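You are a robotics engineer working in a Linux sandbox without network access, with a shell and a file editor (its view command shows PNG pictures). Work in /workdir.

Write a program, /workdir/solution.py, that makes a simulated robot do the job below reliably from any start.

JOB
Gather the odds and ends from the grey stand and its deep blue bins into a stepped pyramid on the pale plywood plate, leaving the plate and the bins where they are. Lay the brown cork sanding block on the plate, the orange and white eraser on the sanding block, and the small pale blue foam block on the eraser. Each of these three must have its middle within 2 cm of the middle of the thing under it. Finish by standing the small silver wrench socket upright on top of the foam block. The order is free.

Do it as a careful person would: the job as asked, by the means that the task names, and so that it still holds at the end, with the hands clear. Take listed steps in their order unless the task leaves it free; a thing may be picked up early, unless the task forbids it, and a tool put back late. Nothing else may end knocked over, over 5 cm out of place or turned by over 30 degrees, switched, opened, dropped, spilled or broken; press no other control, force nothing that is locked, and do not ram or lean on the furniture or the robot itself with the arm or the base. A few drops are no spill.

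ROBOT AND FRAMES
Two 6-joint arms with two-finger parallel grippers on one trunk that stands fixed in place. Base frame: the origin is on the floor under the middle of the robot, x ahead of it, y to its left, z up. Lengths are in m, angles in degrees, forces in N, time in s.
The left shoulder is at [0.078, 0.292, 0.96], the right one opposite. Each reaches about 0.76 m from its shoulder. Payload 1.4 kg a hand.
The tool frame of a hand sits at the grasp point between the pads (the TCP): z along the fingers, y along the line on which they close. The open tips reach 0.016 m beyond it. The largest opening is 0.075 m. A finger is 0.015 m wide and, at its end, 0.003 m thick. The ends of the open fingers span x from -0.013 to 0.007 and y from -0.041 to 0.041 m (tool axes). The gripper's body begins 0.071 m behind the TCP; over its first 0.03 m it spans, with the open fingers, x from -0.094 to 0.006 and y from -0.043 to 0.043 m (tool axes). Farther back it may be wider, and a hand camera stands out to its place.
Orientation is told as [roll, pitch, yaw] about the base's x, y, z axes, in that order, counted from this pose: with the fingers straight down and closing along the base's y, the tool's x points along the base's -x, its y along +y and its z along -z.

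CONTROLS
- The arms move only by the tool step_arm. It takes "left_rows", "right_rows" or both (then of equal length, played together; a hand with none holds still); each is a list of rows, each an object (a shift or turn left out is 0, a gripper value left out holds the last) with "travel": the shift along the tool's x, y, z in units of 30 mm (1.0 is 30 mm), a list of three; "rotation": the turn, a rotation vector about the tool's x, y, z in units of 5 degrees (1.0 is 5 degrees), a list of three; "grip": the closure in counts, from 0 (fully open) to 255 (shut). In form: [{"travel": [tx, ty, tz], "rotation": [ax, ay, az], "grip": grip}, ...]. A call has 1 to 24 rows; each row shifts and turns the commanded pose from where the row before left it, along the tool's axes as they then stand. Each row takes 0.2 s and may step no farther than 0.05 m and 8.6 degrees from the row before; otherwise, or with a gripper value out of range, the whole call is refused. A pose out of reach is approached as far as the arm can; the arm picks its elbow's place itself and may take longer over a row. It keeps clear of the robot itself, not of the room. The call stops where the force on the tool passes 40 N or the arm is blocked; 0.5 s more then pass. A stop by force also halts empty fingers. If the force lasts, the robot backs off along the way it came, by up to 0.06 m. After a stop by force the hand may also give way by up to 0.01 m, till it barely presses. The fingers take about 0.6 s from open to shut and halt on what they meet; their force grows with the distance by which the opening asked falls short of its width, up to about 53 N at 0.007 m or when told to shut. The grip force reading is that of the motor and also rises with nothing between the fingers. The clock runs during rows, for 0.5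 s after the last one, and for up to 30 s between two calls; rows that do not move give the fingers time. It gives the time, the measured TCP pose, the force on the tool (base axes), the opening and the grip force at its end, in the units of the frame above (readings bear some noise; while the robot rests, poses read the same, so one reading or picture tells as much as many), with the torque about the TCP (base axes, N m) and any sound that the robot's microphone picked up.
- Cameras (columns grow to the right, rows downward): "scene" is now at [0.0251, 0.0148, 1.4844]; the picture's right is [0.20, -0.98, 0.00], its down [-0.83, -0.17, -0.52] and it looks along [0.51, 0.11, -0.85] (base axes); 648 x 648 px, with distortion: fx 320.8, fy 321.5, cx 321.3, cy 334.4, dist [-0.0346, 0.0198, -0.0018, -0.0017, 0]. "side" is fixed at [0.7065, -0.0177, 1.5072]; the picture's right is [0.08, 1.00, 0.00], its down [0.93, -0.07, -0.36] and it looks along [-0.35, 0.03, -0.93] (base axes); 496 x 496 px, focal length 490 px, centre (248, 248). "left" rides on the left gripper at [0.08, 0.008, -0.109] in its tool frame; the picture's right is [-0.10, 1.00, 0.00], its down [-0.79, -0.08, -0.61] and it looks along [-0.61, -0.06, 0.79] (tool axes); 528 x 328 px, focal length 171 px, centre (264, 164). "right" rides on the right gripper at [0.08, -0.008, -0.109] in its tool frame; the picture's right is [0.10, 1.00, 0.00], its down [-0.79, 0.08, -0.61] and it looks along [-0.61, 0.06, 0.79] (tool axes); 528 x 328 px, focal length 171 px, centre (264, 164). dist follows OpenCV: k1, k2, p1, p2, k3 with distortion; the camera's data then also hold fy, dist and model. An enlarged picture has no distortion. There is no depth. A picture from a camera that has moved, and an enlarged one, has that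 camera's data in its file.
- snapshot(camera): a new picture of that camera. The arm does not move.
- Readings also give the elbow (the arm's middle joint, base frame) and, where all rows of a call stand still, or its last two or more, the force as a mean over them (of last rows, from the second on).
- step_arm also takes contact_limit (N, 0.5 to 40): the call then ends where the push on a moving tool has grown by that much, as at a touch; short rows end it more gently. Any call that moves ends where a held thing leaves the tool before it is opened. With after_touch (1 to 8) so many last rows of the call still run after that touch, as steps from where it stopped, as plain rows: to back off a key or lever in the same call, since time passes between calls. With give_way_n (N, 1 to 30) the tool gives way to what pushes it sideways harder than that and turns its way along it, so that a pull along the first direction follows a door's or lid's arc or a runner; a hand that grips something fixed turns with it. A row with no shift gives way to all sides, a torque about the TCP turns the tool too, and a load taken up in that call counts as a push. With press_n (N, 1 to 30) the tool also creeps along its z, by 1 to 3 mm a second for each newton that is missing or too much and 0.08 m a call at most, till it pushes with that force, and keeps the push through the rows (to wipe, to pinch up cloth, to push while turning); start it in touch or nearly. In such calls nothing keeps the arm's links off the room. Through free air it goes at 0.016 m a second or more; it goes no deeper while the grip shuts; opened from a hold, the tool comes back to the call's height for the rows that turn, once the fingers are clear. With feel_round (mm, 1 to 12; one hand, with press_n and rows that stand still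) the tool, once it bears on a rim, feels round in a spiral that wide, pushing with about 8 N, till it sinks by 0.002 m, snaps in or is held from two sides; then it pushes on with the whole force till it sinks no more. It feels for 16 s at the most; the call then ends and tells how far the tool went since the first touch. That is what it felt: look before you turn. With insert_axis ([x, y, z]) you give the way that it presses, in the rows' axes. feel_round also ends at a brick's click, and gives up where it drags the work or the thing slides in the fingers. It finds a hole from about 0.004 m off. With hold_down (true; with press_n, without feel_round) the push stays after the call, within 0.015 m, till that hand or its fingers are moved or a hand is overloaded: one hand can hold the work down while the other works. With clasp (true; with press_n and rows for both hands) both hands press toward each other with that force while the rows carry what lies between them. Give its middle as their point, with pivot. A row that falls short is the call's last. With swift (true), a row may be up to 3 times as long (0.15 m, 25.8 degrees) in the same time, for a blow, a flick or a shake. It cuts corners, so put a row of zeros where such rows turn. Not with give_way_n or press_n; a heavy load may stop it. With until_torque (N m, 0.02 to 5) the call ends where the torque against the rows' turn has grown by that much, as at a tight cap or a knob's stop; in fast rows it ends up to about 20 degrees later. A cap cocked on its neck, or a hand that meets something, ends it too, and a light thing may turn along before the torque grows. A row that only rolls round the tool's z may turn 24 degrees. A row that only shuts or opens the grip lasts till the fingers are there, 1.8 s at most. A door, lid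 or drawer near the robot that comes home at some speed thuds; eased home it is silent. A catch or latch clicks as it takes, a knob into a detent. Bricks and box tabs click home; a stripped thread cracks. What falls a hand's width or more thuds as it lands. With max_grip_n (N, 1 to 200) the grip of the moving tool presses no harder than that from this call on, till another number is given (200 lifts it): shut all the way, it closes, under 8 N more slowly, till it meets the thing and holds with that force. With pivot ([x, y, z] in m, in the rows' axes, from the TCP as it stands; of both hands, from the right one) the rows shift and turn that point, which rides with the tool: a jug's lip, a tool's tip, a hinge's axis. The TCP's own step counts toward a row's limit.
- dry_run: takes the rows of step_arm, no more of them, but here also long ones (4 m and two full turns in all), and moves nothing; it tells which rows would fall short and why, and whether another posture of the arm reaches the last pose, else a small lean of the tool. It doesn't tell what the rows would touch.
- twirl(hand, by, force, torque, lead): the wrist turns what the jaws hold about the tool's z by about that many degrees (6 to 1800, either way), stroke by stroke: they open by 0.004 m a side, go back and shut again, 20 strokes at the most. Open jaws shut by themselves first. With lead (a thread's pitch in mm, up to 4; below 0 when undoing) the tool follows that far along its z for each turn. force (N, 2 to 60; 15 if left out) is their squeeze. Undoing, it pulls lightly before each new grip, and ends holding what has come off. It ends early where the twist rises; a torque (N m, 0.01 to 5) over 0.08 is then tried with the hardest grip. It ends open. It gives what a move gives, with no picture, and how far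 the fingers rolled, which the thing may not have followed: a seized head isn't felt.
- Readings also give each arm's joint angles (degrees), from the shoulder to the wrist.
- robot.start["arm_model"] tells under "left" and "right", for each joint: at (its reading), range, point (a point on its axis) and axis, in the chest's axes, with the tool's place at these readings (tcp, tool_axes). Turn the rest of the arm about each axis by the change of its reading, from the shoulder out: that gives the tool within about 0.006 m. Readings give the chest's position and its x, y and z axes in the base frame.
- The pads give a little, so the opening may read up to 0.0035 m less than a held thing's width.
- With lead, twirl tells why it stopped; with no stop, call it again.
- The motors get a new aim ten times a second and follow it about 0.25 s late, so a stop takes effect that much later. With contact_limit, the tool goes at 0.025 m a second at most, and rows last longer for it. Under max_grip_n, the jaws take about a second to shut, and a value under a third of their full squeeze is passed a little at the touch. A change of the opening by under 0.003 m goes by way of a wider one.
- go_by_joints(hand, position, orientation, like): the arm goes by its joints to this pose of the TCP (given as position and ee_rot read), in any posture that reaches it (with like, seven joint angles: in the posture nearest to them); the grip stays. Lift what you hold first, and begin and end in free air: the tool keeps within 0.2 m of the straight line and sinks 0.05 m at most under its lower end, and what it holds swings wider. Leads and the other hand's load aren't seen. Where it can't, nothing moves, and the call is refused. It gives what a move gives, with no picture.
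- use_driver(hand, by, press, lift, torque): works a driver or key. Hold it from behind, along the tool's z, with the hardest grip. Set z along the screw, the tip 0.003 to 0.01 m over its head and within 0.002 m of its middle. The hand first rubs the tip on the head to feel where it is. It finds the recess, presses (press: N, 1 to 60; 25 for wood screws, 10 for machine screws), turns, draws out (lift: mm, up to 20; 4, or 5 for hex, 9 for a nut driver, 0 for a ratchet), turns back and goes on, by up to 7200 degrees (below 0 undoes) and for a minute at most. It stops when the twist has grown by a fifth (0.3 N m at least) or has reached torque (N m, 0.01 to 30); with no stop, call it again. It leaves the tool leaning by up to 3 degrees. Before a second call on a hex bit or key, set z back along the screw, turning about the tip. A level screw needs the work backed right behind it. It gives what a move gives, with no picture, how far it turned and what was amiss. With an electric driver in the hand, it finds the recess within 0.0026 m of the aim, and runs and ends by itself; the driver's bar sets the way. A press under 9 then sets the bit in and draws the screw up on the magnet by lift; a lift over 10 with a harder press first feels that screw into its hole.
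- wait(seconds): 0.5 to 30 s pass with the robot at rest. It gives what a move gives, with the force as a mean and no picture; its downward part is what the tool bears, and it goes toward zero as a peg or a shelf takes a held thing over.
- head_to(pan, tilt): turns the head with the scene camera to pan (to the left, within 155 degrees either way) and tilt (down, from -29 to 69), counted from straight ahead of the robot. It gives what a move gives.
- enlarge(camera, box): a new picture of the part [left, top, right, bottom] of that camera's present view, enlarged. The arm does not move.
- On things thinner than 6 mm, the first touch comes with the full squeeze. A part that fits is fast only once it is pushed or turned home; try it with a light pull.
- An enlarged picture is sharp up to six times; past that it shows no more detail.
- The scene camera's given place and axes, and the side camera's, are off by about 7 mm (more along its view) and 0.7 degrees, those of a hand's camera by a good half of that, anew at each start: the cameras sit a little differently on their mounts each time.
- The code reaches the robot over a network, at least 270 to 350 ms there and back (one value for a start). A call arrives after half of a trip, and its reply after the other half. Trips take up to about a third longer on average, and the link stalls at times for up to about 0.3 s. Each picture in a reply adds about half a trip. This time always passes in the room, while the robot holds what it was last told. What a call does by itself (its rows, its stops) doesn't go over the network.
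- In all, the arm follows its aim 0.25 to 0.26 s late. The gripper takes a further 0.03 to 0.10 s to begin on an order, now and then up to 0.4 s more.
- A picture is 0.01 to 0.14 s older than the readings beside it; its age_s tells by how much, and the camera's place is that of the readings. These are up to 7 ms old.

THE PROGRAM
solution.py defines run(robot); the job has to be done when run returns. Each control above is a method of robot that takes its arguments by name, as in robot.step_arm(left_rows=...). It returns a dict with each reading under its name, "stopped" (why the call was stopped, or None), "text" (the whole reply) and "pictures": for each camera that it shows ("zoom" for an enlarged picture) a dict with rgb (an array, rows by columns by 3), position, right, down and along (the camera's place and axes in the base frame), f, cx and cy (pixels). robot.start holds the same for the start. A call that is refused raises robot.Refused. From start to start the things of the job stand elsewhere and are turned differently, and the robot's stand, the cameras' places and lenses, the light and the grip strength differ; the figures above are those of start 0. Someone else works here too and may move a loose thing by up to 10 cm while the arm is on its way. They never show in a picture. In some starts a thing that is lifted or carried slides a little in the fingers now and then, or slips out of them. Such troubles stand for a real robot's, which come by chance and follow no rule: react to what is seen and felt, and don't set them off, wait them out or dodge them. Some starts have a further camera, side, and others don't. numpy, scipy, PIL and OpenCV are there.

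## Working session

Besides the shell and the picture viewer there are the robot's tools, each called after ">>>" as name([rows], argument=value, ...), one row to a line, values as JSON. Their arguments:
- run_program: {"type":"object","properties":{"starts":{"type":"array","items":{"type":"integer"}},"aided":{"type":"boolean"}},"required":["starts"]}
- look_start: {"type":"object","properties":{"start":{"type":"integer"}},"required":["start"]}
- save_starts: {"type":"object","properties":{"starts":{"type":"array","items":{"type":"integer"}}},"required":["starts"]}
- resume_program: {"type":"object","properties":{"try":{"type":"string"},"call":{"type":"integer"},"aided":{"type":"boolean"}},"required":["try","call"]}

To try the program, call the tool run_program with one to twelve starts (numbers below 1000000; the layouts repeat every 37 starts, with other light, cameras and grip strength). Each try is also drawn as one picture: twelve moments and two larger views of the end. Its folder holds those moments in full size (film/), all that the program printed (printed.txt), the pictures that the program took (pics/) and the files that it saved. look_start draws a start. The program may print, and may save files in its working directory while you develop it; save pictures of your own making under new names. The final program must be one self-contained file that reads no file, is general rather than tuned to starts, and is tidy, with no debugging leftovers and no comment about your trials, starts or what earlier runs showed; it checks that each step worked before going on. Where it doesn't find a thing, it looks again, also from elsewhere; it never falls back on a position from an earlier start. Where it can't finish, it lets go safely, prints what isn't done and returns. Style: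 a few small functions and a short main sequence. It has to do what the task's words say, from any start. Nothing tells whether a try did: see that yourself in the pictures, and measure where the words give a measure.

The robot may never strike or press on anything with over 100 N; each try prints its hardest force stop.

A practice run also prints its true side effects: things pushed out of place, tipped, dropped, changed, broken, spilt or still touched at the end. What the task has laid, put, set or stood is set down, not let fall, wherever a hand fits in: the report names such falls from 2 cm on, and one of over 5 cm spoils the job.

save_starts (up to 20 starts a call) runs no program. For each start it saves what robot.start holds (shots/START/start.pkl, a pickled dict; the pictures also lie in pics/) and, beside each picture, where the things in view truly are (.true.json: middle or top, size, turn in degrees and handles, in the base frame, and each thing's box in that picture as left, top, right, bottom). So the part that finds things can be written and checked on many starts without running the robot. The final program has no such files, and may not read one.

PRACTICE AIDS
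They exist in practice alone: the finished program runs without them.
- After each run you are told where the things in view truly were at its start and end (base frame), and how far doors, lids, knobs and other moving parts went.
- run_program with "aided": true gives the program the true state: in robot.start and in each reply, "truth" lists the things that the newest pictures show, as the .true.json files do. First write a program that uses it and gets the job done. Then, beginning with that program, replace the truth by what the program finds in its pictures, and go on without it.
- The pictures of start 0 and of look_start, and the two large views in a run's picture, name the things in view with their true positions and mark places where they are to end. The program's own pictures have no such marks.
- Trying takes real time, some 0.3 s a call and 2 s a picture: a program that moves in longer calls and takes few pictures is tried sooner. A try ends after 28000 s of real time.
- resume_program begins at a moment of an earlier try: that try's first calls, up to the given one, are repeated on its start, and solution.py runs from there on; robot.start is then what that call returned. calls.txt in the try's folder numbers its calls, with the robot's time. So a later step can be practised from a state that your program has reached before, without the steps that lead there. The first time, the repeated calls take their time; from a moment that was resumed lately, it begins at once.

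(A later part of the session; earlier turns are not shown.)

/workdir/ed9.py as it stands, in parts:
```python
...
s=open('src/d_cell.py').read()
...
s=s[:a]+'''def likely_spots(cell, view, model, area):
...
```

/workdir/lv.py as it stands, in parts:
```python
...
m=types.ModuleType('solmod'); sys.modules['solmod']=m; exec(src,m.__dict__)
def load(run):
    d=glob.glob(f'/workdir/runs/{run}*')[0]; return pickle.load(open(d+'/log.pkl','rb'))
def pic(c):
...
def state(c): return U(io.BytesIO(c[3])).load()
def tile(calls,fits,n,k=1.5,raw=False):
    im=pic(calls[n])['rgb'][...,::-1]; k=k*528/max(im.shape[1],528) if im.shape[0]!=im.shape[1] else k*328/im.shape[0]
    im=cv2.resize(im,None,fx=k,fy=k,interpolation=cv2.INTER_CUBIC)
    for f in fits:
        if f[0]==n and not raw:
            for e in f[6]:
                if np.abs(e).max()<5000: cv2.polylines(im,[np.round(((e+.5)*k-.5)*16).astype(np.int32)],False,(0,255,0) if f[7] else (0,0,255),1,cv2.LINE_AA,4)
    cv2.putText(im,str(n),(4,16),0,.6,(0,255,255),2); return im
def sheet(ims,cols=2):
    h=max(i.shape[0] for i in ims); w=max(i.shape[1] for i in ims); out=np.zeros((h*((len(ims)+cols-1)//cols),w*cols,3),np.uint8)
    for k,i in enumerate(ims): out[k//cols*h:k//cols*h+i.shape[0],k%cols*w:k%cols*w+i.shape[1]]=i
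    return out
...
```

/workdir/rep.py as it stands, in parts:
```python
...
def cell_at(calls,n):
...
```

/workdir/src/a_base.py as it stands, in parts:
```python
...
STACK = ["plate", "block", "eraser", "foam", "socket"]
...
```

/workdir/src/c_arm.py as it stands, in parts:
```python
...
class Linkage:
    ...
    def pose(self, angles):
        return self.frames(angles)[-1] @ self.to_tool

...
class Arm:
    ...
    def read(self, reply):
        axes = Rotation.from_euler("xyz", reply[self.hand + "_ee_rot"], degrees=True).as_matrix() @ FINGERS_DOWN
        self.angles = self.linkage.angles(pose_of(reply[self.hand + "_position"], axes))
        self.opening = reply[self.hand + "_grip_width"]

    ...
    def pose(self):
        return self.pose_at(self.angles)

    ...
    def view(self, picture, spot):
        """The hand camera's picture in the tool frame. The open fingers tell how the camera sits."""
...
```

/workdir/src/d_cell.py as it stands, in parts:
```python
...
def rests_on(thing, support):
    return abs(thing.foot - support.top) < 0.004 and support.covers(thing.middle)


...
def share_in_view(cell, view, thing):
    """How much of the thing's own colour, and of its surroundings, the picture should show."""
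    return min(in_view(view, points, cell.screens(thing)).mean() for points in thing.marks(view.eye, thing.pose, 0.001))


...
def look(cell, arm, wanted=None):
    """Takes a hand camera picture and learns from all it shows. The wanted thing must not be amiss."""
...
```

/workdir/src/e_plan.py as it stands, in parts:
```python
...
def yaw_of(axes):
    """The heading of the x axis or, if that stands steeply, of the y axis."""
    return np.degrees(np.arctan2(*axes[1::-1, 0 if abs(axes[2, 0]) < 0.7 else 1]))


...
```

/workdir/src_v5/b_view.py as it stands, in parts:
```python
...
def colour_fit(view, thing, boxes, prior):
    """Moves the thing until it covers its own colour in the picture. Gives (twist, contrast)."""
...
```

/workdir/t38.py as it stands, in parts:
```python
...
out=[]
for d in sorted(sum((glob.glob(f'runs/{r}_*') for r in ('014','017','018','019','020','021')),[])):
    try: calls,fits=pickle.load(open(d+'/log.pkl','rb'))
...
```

```bash
cd /workdir && python lv.py 025_start54 141 146 159 164 169 55; python - <<'EOF'
import sys; sys.path.insert(0,'/workdir')
from lv import *
calls,_=load('025_start54')
for n in (146,159,164,165,166,167):
    for t in calls[n][2].get('truth') or []:
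        if t['name'] in ('eraser','foam offcut','wrench socket','sanding block'): print(n,t['name'],t['centre'],t.get('yaw'),t.get('tilt'))
for n in (159,164):
    c=state(calls[n]); print(n,[(k,np.round(t.middle,4),round(m.yaw_of(t.pose))) for k,t in c.things.items()])
EOF
```

```text
ok [141, 146, 159, 164, 169, 55]
146 sanding block [0.517, -0.014, 0.627] -90.0 0
146 eraser [0.519, -0.015, 0.648] 90.0 0
146 foam offcut [0.518, -0.015, 0.666] -59.0 90
146 wrench socket [0.607, -0.099, 0.614] -103.0 0
159 sanding block [0.517, -0.014, 0.627] -90.0 0
159 eraser [0.519, -0.015, 0.648] 90.0 0
159 foam offcut [0.518, -0.015, 0.666] -59.0 90
159 wrench socket [0.501, -0.014, 0.731] -123.0 1
164 sanding block [0.517, -0.014, 0.627] -90.0 0
164 eraser [0.519, -0.015, 0.648] 90.0 0
164 foam offcut [0.518, -0.015, 0.666] -59.0 90
164 wrench socket [0.509, -0.016, 0.7] -124.0 2
165 sanding block [0.517, -0.014, 0.627] -90.0 0
165 eraser [0.519, -0.015, 0.648] 90.0 0
165 foam offcut [0.518, -0.015, 0.666] -59.0 90
165 wrench socket [0.509, -0.015, 0.698] -124.0 3
166 sanding block [0.517, -0.014, 0.627] -90.0 0
166 eraser [0.519, -0.014, 0.648] 90.0 0
166 foam offcut [0.518, -0.014, 0.666] -59.0 92
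166 wrench socket [0.507, -0.016, 0.692] -124.0 3
167 sanding block [0.517, -0.014, 0.627] -90.0 0
167 eraser [0.52, -0.014, 0.648] 90.0 0
167 foam offcut [0.467, -0.042, 0.627] -100.0 92
167 wrench socket [0.445, -0.058, 0.608] 133.0 90
159 [('plate', array([ 0.5116, -0.0253,  0.606 ]), 97), ('block', array([ 0.5196, -0.0218,  0.6264]), -92), ('eraser', array([ 0.5068, -0.0161,  0.648 ]), 82), ('foam', array([ 0.5205, -0.0218,  0.6653]), 119)]
164 [('plate', array([ 0.5113, -0.0254,  0.606 ]), 97), ('block', array([ 0.519 , -0.0222,  0.6264]), -91), ('eraser', array([ 0.5065, -0.0163,  0.648 ]), 82), ('foam', array([ 0.5216, -0.0227,  0.6653]), 119)]
```

View /tmp/lv.png

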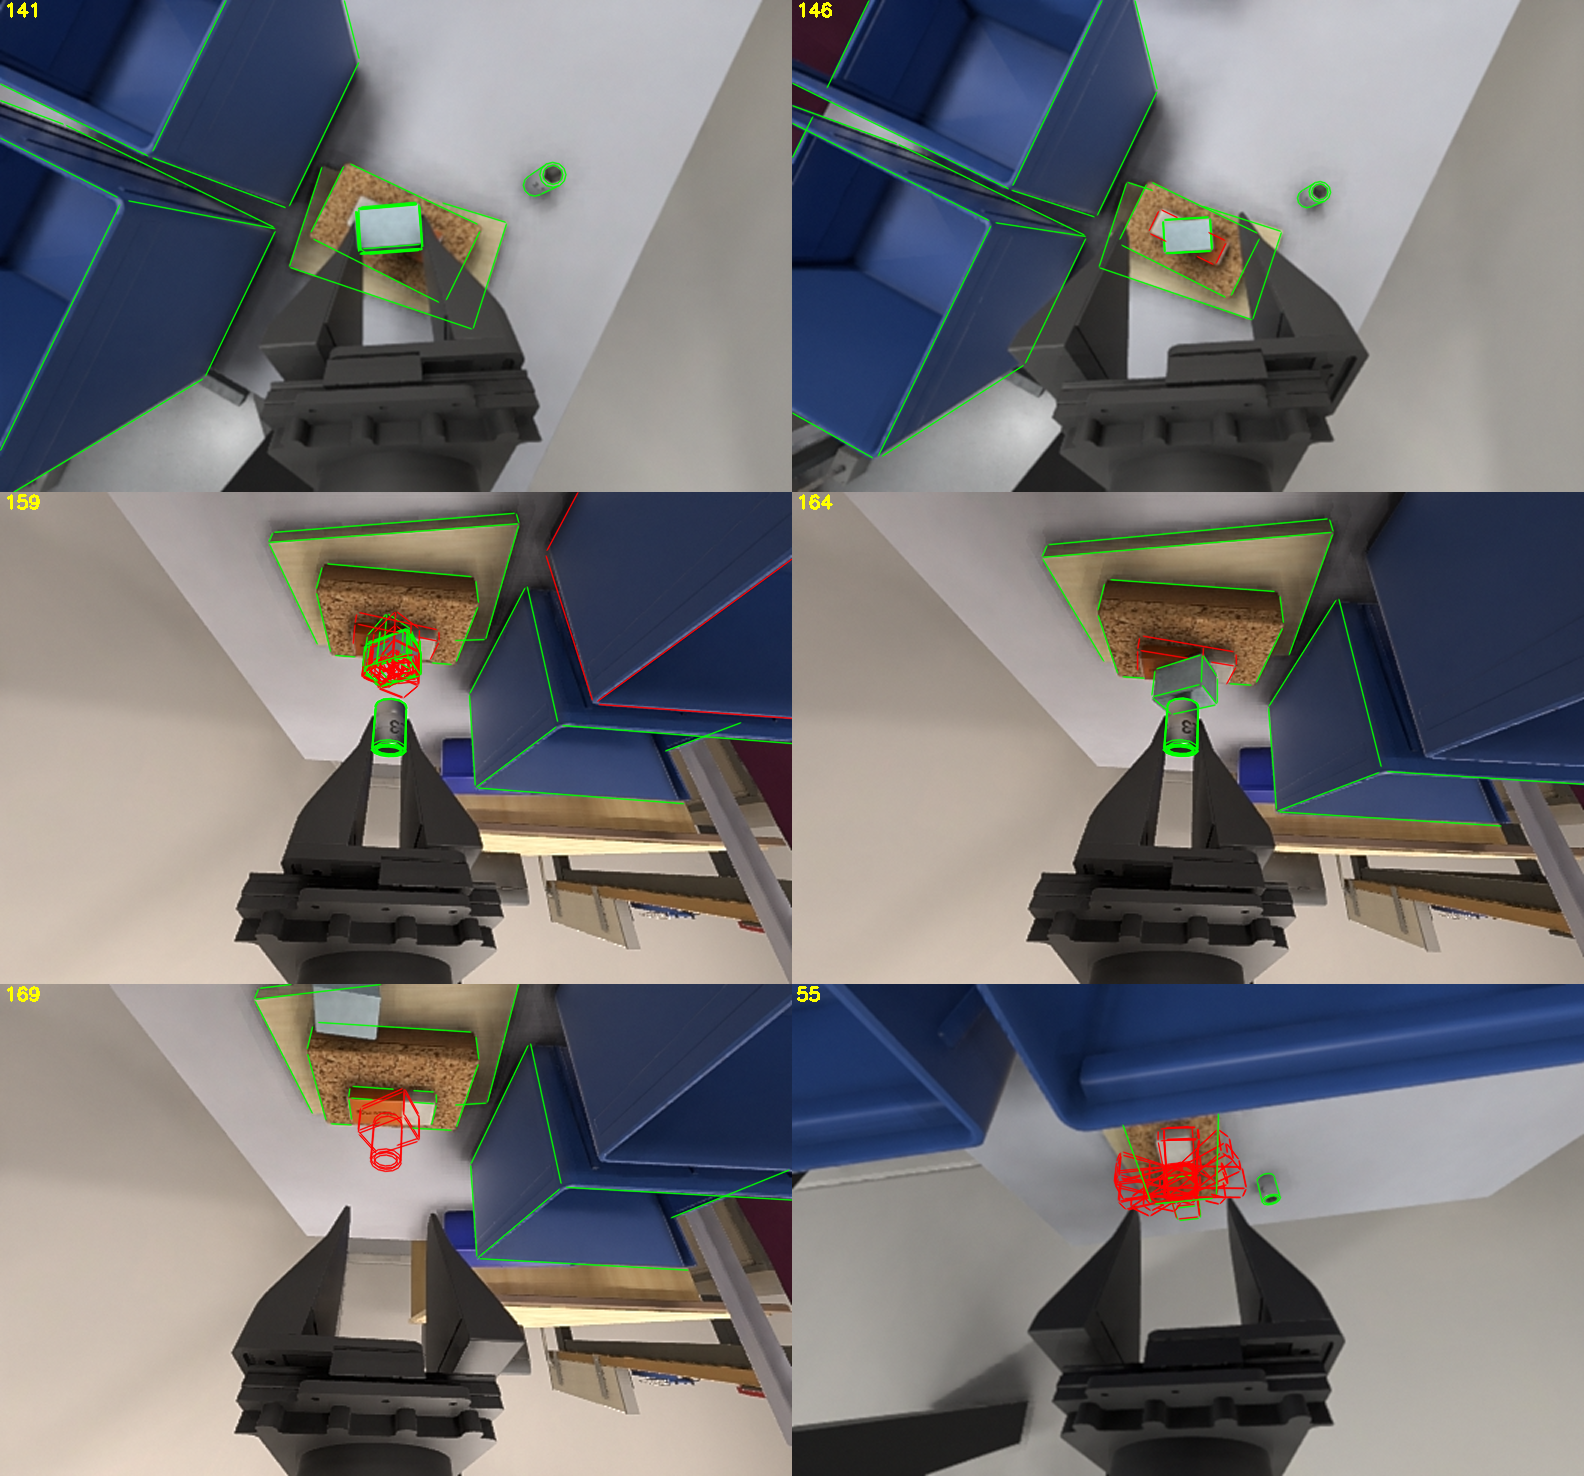

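```bash
cd /workdir && cat > t47.py <<'EOF'
"""python t47.py RUN kind a b : truth of a thing call by call, when it changes"""
import sys
from lv import *
NM={'plate':'plywood hatch blank','block':'sanding block','eraser':'eraser','foam':'foam offcut','socket':'wrench socket'}
calls,_=load(sys.argv[1]); last=None
for n,c in enumerate(calls):
    if int(sys.argv[3])<=n<=int(sys.argv[4]):
        for t in c[2].get('truth') or []:
            now=(t['centre'],t.get('yaw'),t.get('tilt'))
            if t['name']==NM[sys.argv[2]] and now!=last: print(n,*now,end=' | '); last=now
print()
EOF
python t47.py 025_start54 foam 60 146; python t47.py 025_start73 foam 55 130; python t47.py 025_start73 eraser 88 130;  awk -F'[][ ]+' '$2>=56 && $2<=88' runs/025_start73/trace.txt | cut -c1-200; python lv.py 025_start73 89 92 105 122 127 85
```

```text
60 [0.57, 0.18, 0.615] 180.0 0 | 67 [0.613, 0.266, 0.615] -166.0 0 | 82 [0.605, 0.283, 0.615] -157.0 0 | 83 [0.602, 0.288, 0.615] -156.0 0 | 85 [0.601, 0.289, 0.615] -157.0 0 | 102 [0.602, 0.293, 0.615] -170.0 0 | 103 [0.599, 0.291, 0.695] -180.0 18 | 104 [0.538, 0.127, 0.755] 18.0 68 | 105 [0.519, -0.012, 0.701] -60.0 92 | 107 [0.608, 0.315, 0.779] 63.0 12 | 108 [0.595, 0.35, 0.695] 71.0 15 | 109 [0.595, 0.35, 0.696] 71.0 15 | 110 [0.598, 0.346, 0.699] 71.0 16 | 112 [0.599, 0.345, 0.656] 71.0 17 | 114 [0.597, 0.346, 0.655] 71.0 16 | 115 [0.596, 0.349, 0.621] 71.0 16 | 117 [0.599, 0.351, 0.621] 71.0 17 | 118 [0.597, 0.351, 0.62] 71.0 17 | 119 [0.599, 0.352, 0.615] 71.0 17 | 120 [0.602, 0.351, 0.611] 70.0 0 | 132 [0.603, 0.353, 0.612] 74.0 4 | 133 [0.606, 0.35, 0.698] 74.0 4 | 134 [0.532, 0.013, 0.786] -50.0 85 | 135 [0.511, -0.021, 0.706] -60.0 91 | 137 [0.516, -0.012, 0.71] -60.0 88 | 139 [0.516, -0.017, 0.712] -59.0 86 | 140 [0.515, -0.015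, 0.675] -59.0 85 | 142 [0.517, -0.015, 0.674] -60.0 84 | 143 [0.518, -0.014, 0.667] -59.0 85 | 144 [0.518, -0.015, 0.666] -59.0 90 | 
55 [0.589, 0.18, 0.615] 180.0 0 | 66 [0.589, 0.181, 0.617] -176.0 1 | 67 [0.599, 0.192, 0.615] -175.0 0 | 86 [0.603, 0.192, 0.615] -177.0 0 | 87 [0.608, 0.192, 0.667] -176.0 1 | 88 [0.443, -0.004, 0.708] -154.0 6 | 90 [0.444, -0.005, 0.709] -155.0 5 | 91 [0.446, -0.006, 0.675] -155.0 5 | 93 [0.446, -0.007, 0.675] -155.0 5 | 94 [0.442, -0.003, 0.671] -155.0 5 | 95 [0.445, -0.006, 0.674] -155.0 5 | 96 [0.449, -0.009, 0.666] -155.0 5 | 97 [0.451, -0.01, 0.676] -155.0 4 | 98 [0.444, -0.005, 0.672] -155.0 5 | 99 [0.448, -0.008, 0.666] -155.0 5 | 100 [0.447, -0.006, 0.673] -155.0 5 | 101 [0.444, -0.006, 0.671] -155.0 5 | 102 [0.447, -0.007, 0.666] -155.0 4 | 103 [0.447, -0.008, 0.665] -155.0 0 | 130 [0.44, 0.007, 0.654] -153.0 90 | 
88 [0.446, -0.004, 0.648] -152.0 0 | 96 [0.45, -0.007, 0.648] -153.0 0 | 99 [0.455, -0.011, 0.648] -153.0 0 | 100 [0.455, -0.01, 0.648] -153.0 0 | 102 [0.459, -0.013, 0.648] -153.0 0 | 
[ 56 125.0]     grip 0.0490 -> 0.0498 
[ 57 126.7]     move l 50 miss [-0.  -0.3  2.3]
[ 58 126.7]   look l z0.704 jump [ 0.5  0.  -0.2]  foa:0.98/0.73/0 foa:0.98/0.73/0 foa:0.98/0.73/0 foa:0.98/0.73/0
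[ 58 126.7]  plan 1.2 w49 y-84 p28 r3 [-0.9  7.6 11.9]
[ 59 130.1]     move l 17 miss [ 0.2 -0.5 -0.2]
[ 60 130.1]   look l z0.687 jump [ 0.3 -0.2  0. ]  foa:0.98/0.72/0 foa:0.98/0.72/0 foa:0.98/0.72/0 foa:0.98/0.72/0
[ 61 132.3]     move l 34 miss [-2.9  0.5 -2.4]
[ 62 132.3]   look l z0.651 jump [ 0.4 -0.  -0. ]  foa:0.92/0.68/0 foa:0.92/0.68/1 foa:0.92/0.68/0 foa:0.92/0.68/0
[ 63 134.2]     move l 3 miss [ 0.7 -0.1  0.4]
[ 64 136.0]     move l 24 miss [ 1.6 -0.1  0.6]
[ 65 136.0]   look l z0.627 jump [ 0.3 -0.4  0.2]  foa:0.97/0.67/0 foa:0.97/0.67/0 foa:0.97/0.67/0 foa:0.97/0.67/0
[ 66 138.6]    TRUTH moved foam [0. 1. 2.] tilt 1
[ 66 138.6]     grip 0.0000 -> 0.0349 
[ 67 141.3]    STOPPED stopped in row 7 (left hand): the held thing left the tool; the commanded pose is now the measured one
[ 67 141.3]     move l 65 miss [-0.2  0.2  1.4]
[ 67 141.3] TROUBLE the left arm stopped: stopped in row 7 (left hand): the held thing left the tool; the commanded pose is now the measured one
[ 68 142.8]     grip 0.0276 -> 0.0281 
[ 68 142.8] INSPECT [588.5 199.2 662.6] ['foam']
[ 69 145.6]     move l 107 miss [-0.5 -0.7 -1.1]
[ 70 145.6]   look l z0.790 jump [-0.4  0.1  0.3]  bin:0.75/0.75/1 bin:0.89/0.63/1
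[ 71 145.6]   locate foam True foa:0.99/0.76/0 [600.5 190.2 615. ] yaw5 [ 1.5 -1.8 -0. ] -175.0
[ 71 145.6] PICK foam left 1.3 y-85 p32 r6 to eraser
[ 72 152.5]     grip 0.0650 -> 0.0649 
[ 73 155.4]     move l 51 miss [2.  1.7 0.9]
[ 74 155.4]   look l z0.772 jump [0.9 1.5 0.1]  foa:0.97/0.73/0 foa:0.98/0.73/0 foa:0.97/0.73/0 foa:0.97/0.73/0 bin:0.70/0.77/0
[ 74 155.4]  plan 1.2 w65 y-85 p32 r6 [-0.6  8.1 11.5]
[ 75 159.8]     move l 86 miss [-3.3 -0.3 -2.2]
[ 76 159.8]   look l z0.684 jump [-0.3  0.3 -0.4]  foa:0.92/0.72/0 foa:0.93/0.72/0 foa:0.92/0.72/0 foa:0.92/0.72/0
[ 77 161.6]     move l 3 miss [ 0.9 -0.5 -0. ]
[ 78 163.3]     move l 32 miss [3.3 0.7 3. ]
[ 79 163.3]   look l z0.656 jump [-0.1 -0.1  0.2]  foa:0.90/0.69/0 foa:0.90/0.69/0 foa:0.90/0.69/0 foa:0.90/0.69/0
[ 80 165.1]     move l 5 miss [-1.5  0.2 -3.2]
[ 81 166.6]     move l 4 miss [-2.1  0.3 -2.2]
[ 82 167.8]     move l 3 miss [-2.5  0.3 -2.2]
[ 83 169.0]     move l 3 miss [-1.  -0.1 -0.8]
[ 84 170.8]     move l 26 miss [1.4 0.4 2.2]
[ 85 170.8]   look l z0.629 jump [ 0.2 -0.7  0.2]  foa:0.87/0.67/0 foa:0.87/0.67/0 foa:0.87/0.67/0 foa:0.87/0.67/0
[ 86 174.2]    TRUTH moved foam [4. 0. 0.] tilt 0
[ 86 174.2]     grip 0.0000 -> 0.0355 
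[ 87 176.3]     move l 50 miss [4.5 0.2 2.5]
[ 87 176.3] PLACE foam
[ 88 181.1]     move l 263 miss [-1.8  0.5 -0.6]
ok [89, 92, 105, 122, 127, 85]
```

View /tmp/lv.png

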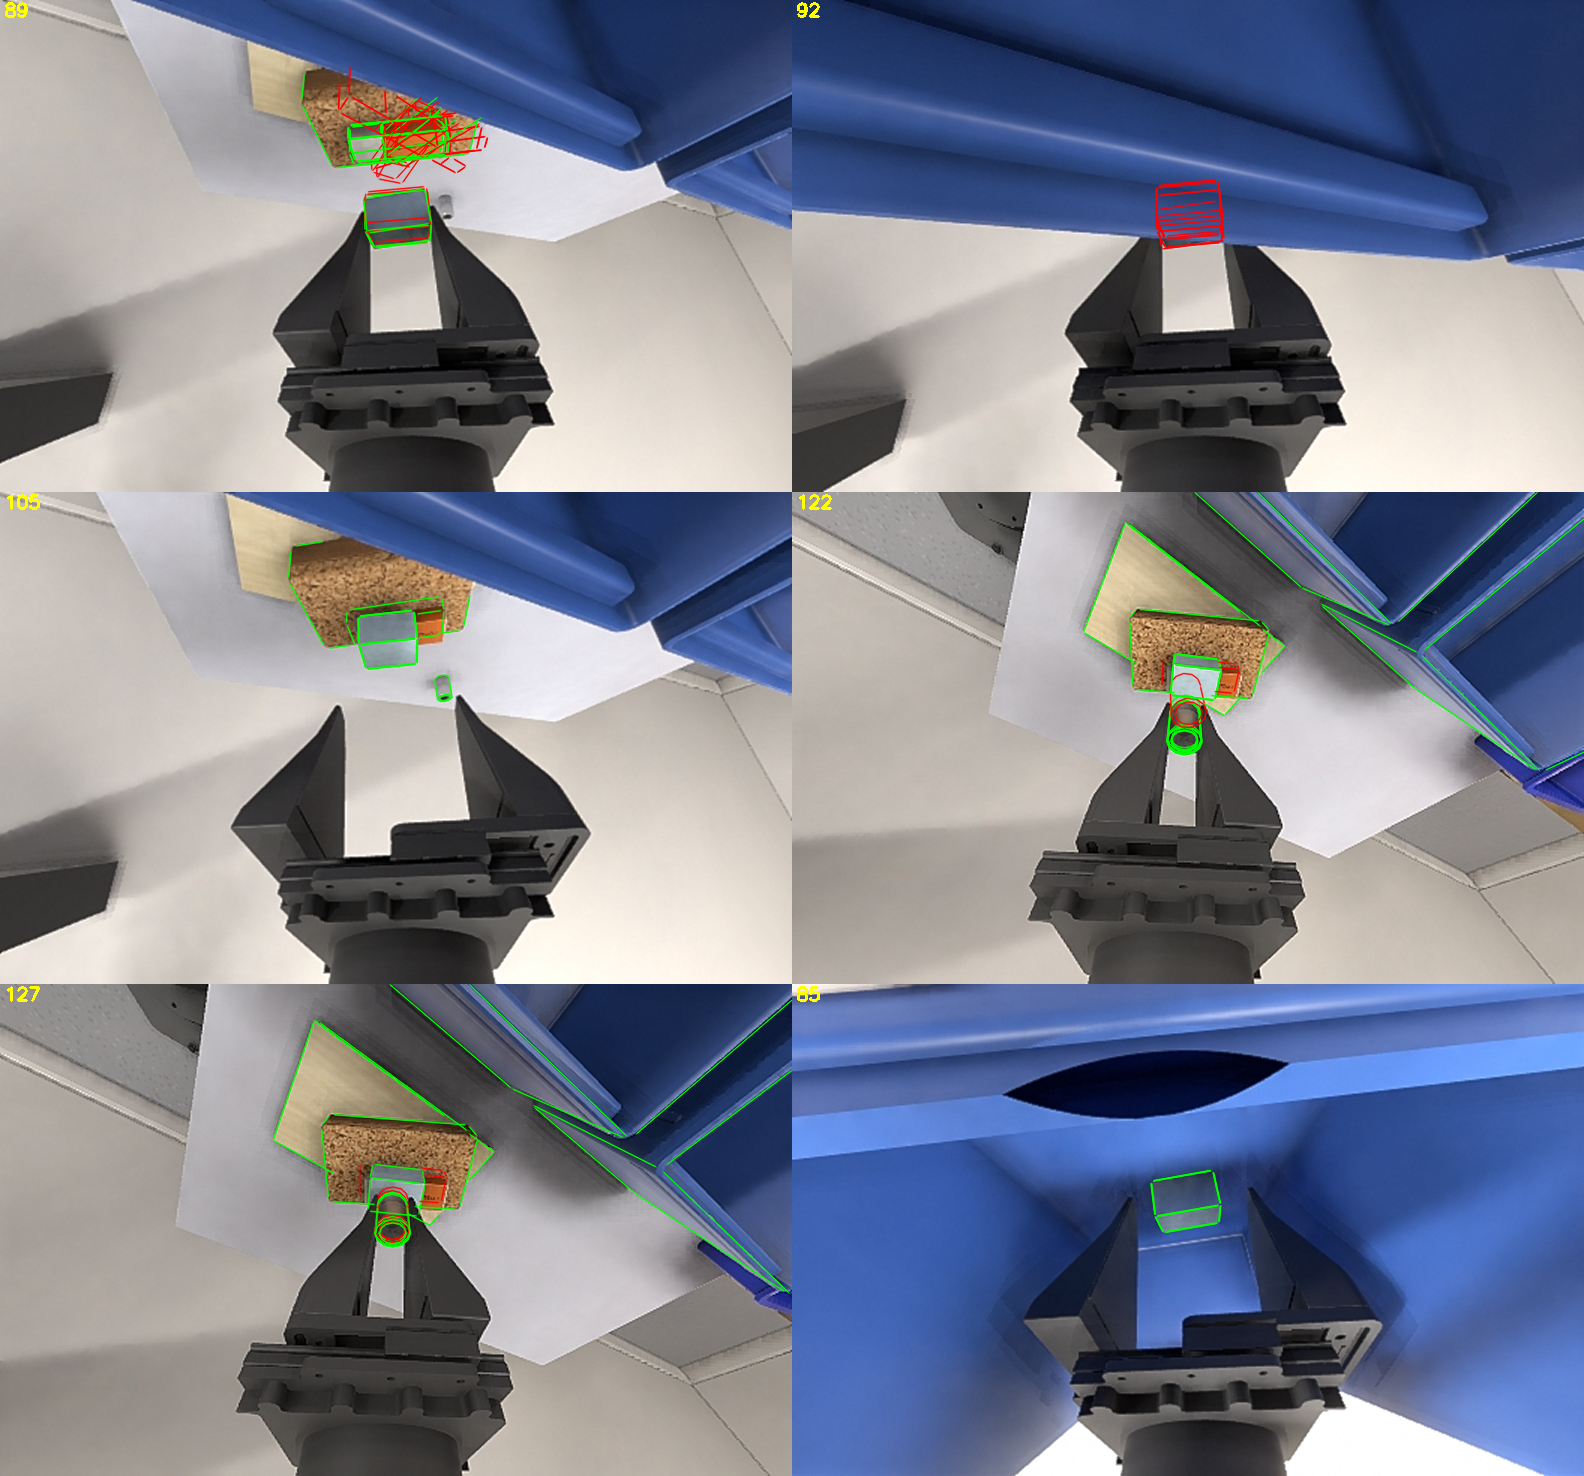

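```bash
cd /workdir && cat > t48.py <<'EOF'
# touch-downs: miss of the arm, true height before opening, drag of the support
import sys,glob,re
from lv import *
np.set_printoptions(precision=1,suppress=True,linewidth=220,floatmode='fixed',sign=' ')
NM={'plate':'plywood hatch blank','block':'sanding block','eraser':'eraser','foam':'foam offcut','socket':'wrench socket'}
def tr(calls,n,k):
    for c in calls[n::-1]:
        for t in c[2].get('truth') or []:
            if t['name']==NM[k]: return np.array(t['centre'])*1000,t.get('tilt')
R={}
for d in sorted(sum((glob.glob(f'runs/{r}_*') for r in sys.argv[1:]),[])):
    calls,_=pickle.load(open(d+'/log.pkl','rb')); L=open(d+'/trace.txt').read().splitlines(); seq=[]
    for i,l in enumerate(L):
        if not l.startswith('['): continue
        n=int(l[1:l.index(']')].split()[0])
        if ' PLACE ' in l: seq=[]
        elif ' look ' in l and 'held' in l: seq=[]; n0=n
        elif ' move ' in l: seq.append((n,np.array(l.split('miss [')[1].strip(' ]').split(),float)))
        elif ' grip ' in l: last=(n,list(seq))
        elif 'PLACED' in l and 'true [' in l:
            k=l.split()[l.split().index('PLACED')+1]; sup=m.STACK[m.STACK.index(k)-1]; g,s=last
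            off=np.array(l.split('true [')[1].strip(' ]').split(),float)
            if np.hypot(*off[:2])>30 or not s: continue
            a,tilt=tr(calls,g-1,k); b,_=tr(calls,g+1,k); drag=tr(calls,g+1,sup)[0]-tr(calls,n0,sup)[0]
            R.setdefault(k,[]).append((s[-1][1][2],np.hypot(*s[-1][1][:2]),a[2]-b[2],tilt,np.hypot(*drag[:2]),np.hypot(*(a-b)[:2]),np.hypot(*off[:2]),len(s)))
for k,r in R.items():
    r=np.array(r); print(k,len(r))
    for name,c in zip(('miss z','miss xy','fall','tilt','drag','shift on opening','final off','moves'),r.T): print(f'   {name:17}',np.percentile(c,[0,10,25,50,75,90,100]))
EOF
python t48.py 020 021 022 025
```

```text
block 31
   miss z            [ 0.5  1.1  1.8  2.8  3.5  4.7  5.6]
   miss xy           [ 0.3  0.9  1.4  2.3  3.2  4.7  5.9]
   fall              [  0.0   0.0   1.0   1.0   2.0   4.0  20.0]
   tilt              [  0.0   0.0   1.0   1.0   2.0   3.0  22.0]
   drag              [ 0.0  0.0  0.0  0.0  0.0  0.0  0.0]
   shift on opening  [ 0.0  0.0  0.0  1.0  1.0  1.4  3.6]
   final off         [  0.0   1.4   2.1   3.2   5.5   8.2  25.1]
   moves             [ 1.0  1.0  2.0  2.0  2.5  3.0  5.0]
eraser 29
   miss z            [ 1.1  1.7  2.2  2.9  3.6  3.9  4.7]
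   miss xy           [ 0.2  0.7  0.9  1.5  2.1  2.7  4.0]
   fall              [ 0.0  0.0  0.0  1.0  1.0  1.2  2.0]
   tilt              [ 1.0  1.0  1.0  2.0  2.0  3.0  9.0]
   drag              [ 0.0  0.0  0.0  0.0  1.0  6.5  7.6]
   shift on opening  [ 0.0  0.0  0.0  0.0  1.0  5.7  6.4]
   final off         [ 0.0  0.8  1.4  1.4  2.8  3.8  5.0]
   moves             [ 1.0  1.0  1.0  2.0  3.0  3.0  5.0]
foam 32
   miss z            [-0.6  0.7  1.9  3.0  3.5  4.1  9.2]
   miss xy           [ 0.1  0.4  0.7  1.5  2.2  2.5  3.5]
   fall              [ 0.0  0.0  0.0  0.0  1.0  1.0  2.0]
   tilt              [   0.0    1.0    1.0    2.0    2.2    8.5  179.0]
   drag              [  0.0   0.0   0.0   1.0   1.4   2.2  15.8]
   shift on opening  [ 0.0  0.0  0.0  0.0  1.0  1.0  1.4]
   final off         [  0.0   0.0   1.3   2.2   3.2   7.4  15.3]
   moves             [  1.0   1.0   1.0   2.0   4.0   5.0  10.0]
socket 27
   miss z            [-0.6 -0.1  0.4  1.0  1.4  3.4  5.2]
   miss xy           [ 0.1  0.3  0.5  0.7  1.7  2.5  5.0]
   fall              [ 0.0  0.0  0.0  1.0  2.5  3.8  9.0]
   tilt              [   0.0    0.0    1.0    2.0    2.0    3.4  179.0]
   drag              [ 0.0  0.0  0.0  0.0  0.0  1.4  2.8]
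   shift on opening  [ 0.0  0.0  0.0  0.0  1.0  1.2  2.2]
   final off         [ 0.0  1.0  1.4  2.8  3.6  5.4  8.9]
   moves             [  1.0   1.0   1.0   2.0   4.0   5.0  14.0]
```

```bash
cd /workdir && cat > t49.py <<'EOF'
# fits of the eraser under the foam, and their true error relative to the block
import sys,glob,re
from rep import *
np.set_printoptions(precision=1,suppress=True,linewidth=220,floatmode='fixed',sign=' ')
NM={'plate':'plywood hatch blank','block':'sanding block','eraser':'eraser','foam':'foam offcut','socket':'wrench socket'}
def tr(calls,n,k):
    for c in calls[n::-1]:
        for t in c[2].get('truth') or []:
            if t['name']==NM[k]: return np.array(t['centre'])
rows=[]; old=m.fit
for d in sorted(sum((glob.glob(f'runs/{r}_*') for r in sys.argv[2:]),[])):
    calls,fits=pickle.load(open(d+'/log.pkl','rb'))
    for n,c in enumerate(calls):
        if c[0]!='snapshot': continue
        cell,arm=cell_at(calls,n); T=cell.things
        if not all(k in T for k in ('plate','block','eraser','foam')) or not m.rests_on(T['foam'],T['eraser']): continue
        got=[]
        def f(view,thing,boxes,prior):
            r=old(view,thing,boxes,prior)
            if thing.kind=='eraser': got.append((r,m.colour_fit(view,thing,boxes,prior)[1],np.sqrt(prior[0,0]+prior[1,1]),view.scale(thing.middle),m.share_in_view(cell,view,thing)))
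            return r
        true=(tr(calls,n,'eraser')-tr(calls,n,'foam'))@T['eraser'].pose[:3,:3]
        before=(T['eraser'].middle-T['foam'].middle)@T['eraser'].pose[:3,:3]-true
        m.fit=f; m.look(cell,arm); m.fit=old
        after=(T['eraser'].middle-T['foam'].middle)@T['eraser'].pose[:3,:3]-true
        for r,c0,sd,scale,share in got: rows.append((d[5:],n,r.contrast,r.strength,c0,sd,scale,share,before,after,true))
pickle.dump(rows,open(sys.argv[1],'wb'))
EOF
python t49.py /tmp/e1.pkl 022 020 & python t49.py /tmp/e2.pkl 025 021; wait; cat > t50.py <<'EOF'
import pickle,numpy as np
np.set_printoptions(precision=1,suppress=True,linewidth=220,floatmode='fixed',sign=' ')
R=pickle.load(open('/tmp/e1.pkl','rb'))+pickle.load(open('/tmp/e2.pkl','rb'))
print(len(R),'no fit',sum(r[2]==0 for r in R),'of which colour ok',sum(r[2]==0 and r[4]>0.3 for r in R))
for lo,hi in ((0.01,.39),(.39,.45),(.45,.5),(.5,.55),(.55,.6),(.6,1)):
    k=[r for r in R if lo<=r[3]<hi]; print(lo,hi,len(k),'across error after',np.percentile([abs(r[9][1])*1000 for r in k],[50,90,100]),'along',np.percentile([abs(r[9][0])*1000 for r in k],[50,90,100]))
for r in R:
    if abs(r[9][1])>0.003 or (r[2]==0 and r[4]>.3): print(r[0],r[1],f'{r[2]:.2f}/{r[3]:.2f} c0 {r[4]:.2f} sd {r[5]*1000:.1f} scale {r[6]:.0f} share {r[7]:.2f}',r[8][:2]*1000,r[9][:2]*1000,'true',r[10][:2]*1000)
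EOF
python t50.py
```

```text
125 no fit 26 of which colour ok 1
0.01 0.39 4 across error after [  6.4  10.5  10.5] along [ 2.6  3.3  3.3]
0.39 0.45 3 across error after [ 0.8  6.9  8.4] along [ 1.0  3.2  3.7]
0.45 0.5 8 across error after [  0.6   5.1  14.3] along [ 1.5  3.8  6.8]
0.5 0.55 15 across error after [  0.7  11.6  92.0] along [ 1.2  2.2  3.7]
0.55 0.6 29 across error after [ 0.7  1.3  2.4] along [ 0.8  1.7  2.9]
0.6 1 40 across error after [ 0.5  1.3  1.8] along [ 1.0  1.9  2.3]
020_start20 90 0.82/0.53 c0 0.82 sd 3.4 scale 1423 share 0.65 [ -3.5 -91.8] [ -3.7 -92.0] true [  6.6  92.5]
025_start54 150 0.00/0.00 c0 0.73 sd 10.3 scale 2027 share 0.29 [-1.1  2.3] [-1.4  1.9] true [ 0.0 -1.0]
025_start73 105 0.74/0.41 c0 0.74 sd 3.8 scale 1012 share 0.75 [ 10.1 -13.1] [ 3.7 -8.4] true [-8.5  9.8]
025_start73 122 0.89/0.31 c0 0.89 sd 4.0 scale 794 share 0.65 [ 3.6 -8.6] [  3.3 -10.4] true [-8.3 10.0]
025_start73 127 0.68/0.39 c0 0.68 sd 3.0 scale 893 share 0.65 [  3.3 -10.4] [  3.3 -10.5] true [-8.3 10.0]
025_start73 132 0.88/0.52 c0 0.88 sd 3.5 scale 778 share 0.60 [  2.5 -27.1] [  0.0 -18.4] true [-7.5 26.5]
025_start73 134 0.69/0.47 c0 0.69 sd 2.6 scale 652 share 0.60 [  0.6 -18.3] [ -0.5 -14.3] true [-8.1 26.4]
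025_start73 182 0.00/0.00 c0 0.00 sd 6.3 scale 2247 share 0.30 [ 5.8 -7.7] [ 5.8 -7.7] true [-0.9  2.7]
025_start73 192 0.00/0.00 c0 0.00 sd 6.4 scale 596 share 0.30 [ 5.8 -7.7] [ 4.8 -8.5] true [-0.9  2.6]
```

```bash
cd /workdir && awk -F'[][ ]+' '$2>=48 && $2<=119' runs/025_start54/trace.txt | grep -v "  move" | cut -c1-210
```

```text
[ 48 125.8]   look l z0.704 jump [ 3.5 -1.1  0.2] held [0.2 0.3] 1.4 era:0.90/0.67/0 era:0.96/0.67/0 era:0.87/0.36/0 era:0.85/0.67/9 era:1.00/0.30/1 era:1.00/0.36/0 blo:1.00/0.60/2 soc:0.63/0.54/1
[ 51 130.4]   look l z0.671 jump [0. 0. 0.] held [0. 0.] 0.0 era:0.00/0.00/0 era:0.00/0.00/0 era:0.00/0.00/0 era:0.00/0.00/0 era:0.00/0.00/0 era:0.00/0.00/0
[ 53 134.2]     grip 0.0512 -> 0.0512 [-2.2 -4.4  2.9]
[ 55 136.3]   look l z0.716 jump [ 0.4 -0.5  1.4]  era:0.72/0.29/3 era:0.73/0.39/2 era:0.72/0.29/3 era:0.82/0.34/4 era:0.84/0.33/0 era:0.00/0.00/0 era:0.00/0.00/0 era:0.80/0.40/4 era:0.80/0.35/1 era:0.00/0.00/0
[ 55 136.3] TROUBLE the eraser is not where it was
[ 55 136.3] INSPECT [516.7 -19.7 647.9] ['eraser']
[ 58 148.3]   look r z0.799 jump [-0.2  1.7  2.5]  blo:0.95/0.61/1 soc:0.50/0.58/2 pla:0.99/0.67/2 foa:1.00/0.74/0 bin:0.77/0.62/4 bin:0.83/0.58/0
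[ 59 148.3]   locate eraser True era:0.79/0.69/0 [513.9 -19.3 648. ] yaw90 [-4.1 -5.3  0. ] 90.0
[ 59 148.3] PICK foam left 0.7 y-89 p24 r0 to eraser
[ 61 159.7]     grip 0.0650 -> 0.0652 
[ 63 164.2]   look l z0.762 jump [ 3.7 -3.5  2.4]  foa:0.97/0.70/4 foa:0.98/0.70/1 foa:0.97/0.70/4 foa:0.97/0.70/4 bin:0.68/0.63/1
[ 63 164.2]  plan 0.8 w65 y-89 p28 r-0 [-0.   7.7 11.9]
[ 65 167.6]   look l z0.689 jump [ 3.   1.5 -0.9]  foa:0.97/0.70/4 foa:0.97/0.70/1 foa:0.97/0.70/4 foa:0.97/0.70/4
[ 67 171.7]    TRUTH moved foam [43. 86.  0.] tilt 0
[ 68 171.7]   look l z0.655 jump [0. 0. 0.]  foa:0.00/0.00/0 foa:0.00/0.00/0 foa:0.00/0.00/0 foa:0.88/0.65/0 foa:0.94/0.65/0 foa:0.97/0.65/8 foa:0.89/0.65/0 foa:0.79/0.35/6 foa:0.81/0.26/0 foa:0.00/0.00/0 foa:0
[ 68 171.7] TROUBLE the foam has been moved
[ 69 174.7] INSPECT [566.7 197.3 662.7] ['foam']
[ 71 177.7]   look l z0.794 jump [-2.  -0.1 -0.2]  bin:0.71/0.73/0 bin:0.92/0.61/2
[ 72 177.7]   locate foam True foa:0.91/0.52/0 [614.6 262.2 615. ] yaw14 [ 1.6 -3.8 -0. ] -166.0
[ 72 177.7] PUSH foam left y-105 p-25 r18 [  6.9 -25.   11. ] [-17.2  24.2   0. ]
[ 73 200.0]     grip 0.0000 -> 0.0002 
[ 75 202.2]   look l z0.763 jump [ 1.6 -0.1 -0.5]  foa:0.99/0.73/1 foa:1.00/0.73/0 foa:0.99/0.73/1 foa:0.99/0.73/1 bin:0.82/0.70/0
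[ 77 205.1]   look l z0.695 jump [ 2.7 -0.2  0.6]  foa:0.98/0.73/2 foa:0.99/0.73/0 foa:0.98/0.73/2 foa:0.98/0.73/2 bin:0.90/0.69/0
[ 79 208.4]   look l z0.650 jump [ 2.1 -0.2  0.2]  foa:0.98/0.72/2 foa:0.99/0.72/0 foa:0.98/0.72/2 foa:0.98/0.72/2 bin:0.99/0.67/0
[ 82 218.9]    TRUTH moved foam [-8. 17.  0.] tilt 0
[ 83 221.0]    TRUTH moved foam [-3.  5.  0.] tilt 0
[ 85 226.2] INSPECT [574.1 196.3 662.8] ['foam']
[ 87 228.4]   look l z0.794 jump [-1.7  0.3  0. ]  bin:0.74/0.73/0 bin:0.92/0.63/1
[ 88 228.4]   locate foam True foa:0.91/0.43/0 [603.6 283.8 616.5] yaw23 [ 2.6 -5.2  1.5] -157.0
[ 88 228.4] PICK foam left 11.9 y89 p37 r-15 to eraser
[ 89 252.9]     grip 0.0490 -> 0.0488 
[ 92 261.1]   look l z0.765 jump [ 0.5  2.3 -0.8]  foa:0.72/0.45/1 foa:0.73/0.48/1 foa:0.72/0.45/1 foa:0.75/0.58/2 foa:0.76/0.58/1 foa:0.71/0.25/16 foa:0.65/0.25/4 foa:0.72/0.29/5 foa:0.75/0.23/2 foa:0.79/0.34/
[ 92 261.1]  plan 11.9 w49 y89 p37 r-15 [-4.3 10.5  6.7]
[ 94 266.1]   look l z0.685 jump [ 2.5 -3.1 -0.2]  foa:0.60/0.53/4 foa:0.63/0.46/1 foa:0.60/0.53/4 foa:0.67/0.56/3 foa:0.67/0.56/0 foa:0.51/0.17/1 foa:0.50/0.15/0 foa:0.83/0.49/1 foa:0.84/0.40/0 foa:0.54/0.25/1
[ 97 271.0]   look l z0.654 jump [ 1.8  0.1 -1.3]  foa:0.63/0.42/2 foa:0.64/0.65/3 foa:0.63/0.42/2 foa:0.66/0.66/1 foa:0.68/0.65/0 foa:0.00/0.00/0 foa:0.00/0.00/0 foa:0.85/0.39/10 foa:0.66/0.66/6 foa:0.51/0.35/
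[101 277.3]   look l z0.630 jump [ 2.2  0.7 -0.7]  foa:0.74/0.63/3 foa:0.76/0.58/1 foa:0.74/0.63/3 foa:0.82/0.66/3 foa:0.81/0.66/1 foa:0.74/0.44/9 foa:0.75/0.44/2 foa:0.94/0.66/23 foa:0.81/0.66/1 foa:0.00/0.00/
[102 280.8]    TRUTH moved foam [1. 4. 0.] tilt 0
[102 280.8]     grip 0.0000 -> 0.0382 
[103 283.7] PLACE foam
[106 293.3]   look l z0.718 jump [ 2.4  0.3 -1.9] held [4.4 0.7] 16.4 foa:0.86/0.31/8 foa:0.87/0.30/2 foa:0.85/0.35/7 foa:0.86/0.13/8 foa:0.85/0.26/9 foa:1.00/0.67/9 soc:0.71/0.35/3 bin:0.68/0.70/6 bin:0.69/0.5
[109 302.2]   look l z0.711 jump [-1.7 -5.4 -0.2] held [ 0.1 -0.7] 0.1 foa:0.94/0.72/0 foa:0.98/0.72/1 foa:0.89/0.35/12 foa:0.94/0.73/14 foa:0.88/0.72/8 foa:0.95/0.73/1 bin:0.68/0.41/7
[111 304.2]   look l z0.715 jump [-0.7 -1.7 -0.5] held [ 0.3 -0.6] 0.1 foa:0.94/0.73/0 foa:0.94/0.73/0 foa:0.89/0.30/11 foa:0.94/0.73/13 foa:0.94/0.73/7 foa:0.95/0.73/1 bin:0.66/0.45/4
[113 306.8]   look l z0.672 jump [0.4 1.  0.3] held [ 0.4 -0.6] 0.0 foa:0.93/0.72/0 foa:0.94/0.71/0 foa:0.93/0.37/11 foa:0.93/0.72/15 foa:0.92/0.70/7 foa:0.99/0.69/1 bin:0.66/0.40/1
[116 310.5]   look l z0.637 jump [0. 0. 0.] held [-0.1 -0.2] 0.3 foa:0.92/0.76/0 foa:0.94/0.76/0 foa:0.80/0.48/7 foa:0.92/0.76/16 foa:0.90/0.74/8 foa:0.95/0.75/0 bin:0.47/0.37/0
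```

```bash
cd /workdir && cat > t51.py <<'EOF'
import sys
from rep import *
np.set_printoptions(precision=1,suppress=True,linewidth=220)
calls,fits=load(sys.argv[1]); n=int(sys.argv[2])
for f in fits:
    if f[0]==n: print(f[1],f'{f[2]:.2f}/{f[3]:.2f}/{f[4]:.0f}',f[5][:3]*1000,np.degrees(f[5][3:]))
ims=[tile(calls,fits,n-1,1.5),tile(calls,fits,n,1.5,True),tile(calls,[[f for f in fits if f[0]==n][-1]],n,1.5)]
cv2.imwrite('/tmp/lv.png',sheet(ims,3))
EOF
python t51.py 025_start54 88
```

```text
foam 0.84/0.61/1 [-2.2 -1.5 -0.8] [ 0.1  0.  -7.9]
foam 0.83/0.40/0 [-0.   0.1 -0.5] [ 0.   0.  -0.4]
foam 0.83/0.55/8 [15.1  5.7  0.1] [ 0.1  0.1 -7.6]
foam 0.85/0.30/0 [-0.3  2.1 -1. ] [ 0.  -0.  -0.4]
foam 0.69/0.28/8 [ -9.8 -11.7  -0.3] [-0.  -0.1 -8.8]
foam 0.70/0.29/3 [-0.4 -8.4 -0.6] [ 0.  -0.1 -8.8]
foam 0.72/0.34/12 [-19.1  -2.    0.1] [ 0.  -0.  10.5]
foam 0.79/0.30/1 [-1.2 -1.   0.1] [-0.  -0.1  6.1]
foam 0.89/0.43/1 [-0.  -1.5 -0.6] [-0.1 -0.1  7.5]
foam 0.93/0.46/0 [ 0.  -0.1 -0.3] [-0.1 -0.1  0.4]
foam 0.62/0.24/2 [-8.2 -3.5 -0.6] [-0.  -0.   0.4]
foam 0.61/0.30/5 [-8.  -8.7 -0.3] [-0.   0.1 -7.7]
foam 0.93/0.42/10 [17.4  5.9 -0.3] [-0.1 -0.1  7.6]
foam 0.91/0.44/0 [ 0.  -0.5  0.2] [-0.1 -0.1  1.9]
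foam 0.74/0.31/1 [-0.1  4.6 -0.6] [ 0.   0.  -0.3]
foam 0.74/0.32/0 [-0.1  0.2 -1.3] [0.1 0.  0.6]
foam 0.66/0.29/5 [-11.3  -5.7   0.2] [ 0.  -0.1 -6.1]
foam 0.72/0.22/0 [-0.7 -1.1 -0.4] [ 0.  -0.1 -1.7]
foam 0.91/0.43/0 [-0.  -0.  -0.2] [-0.1 -0.1  0.3]
```

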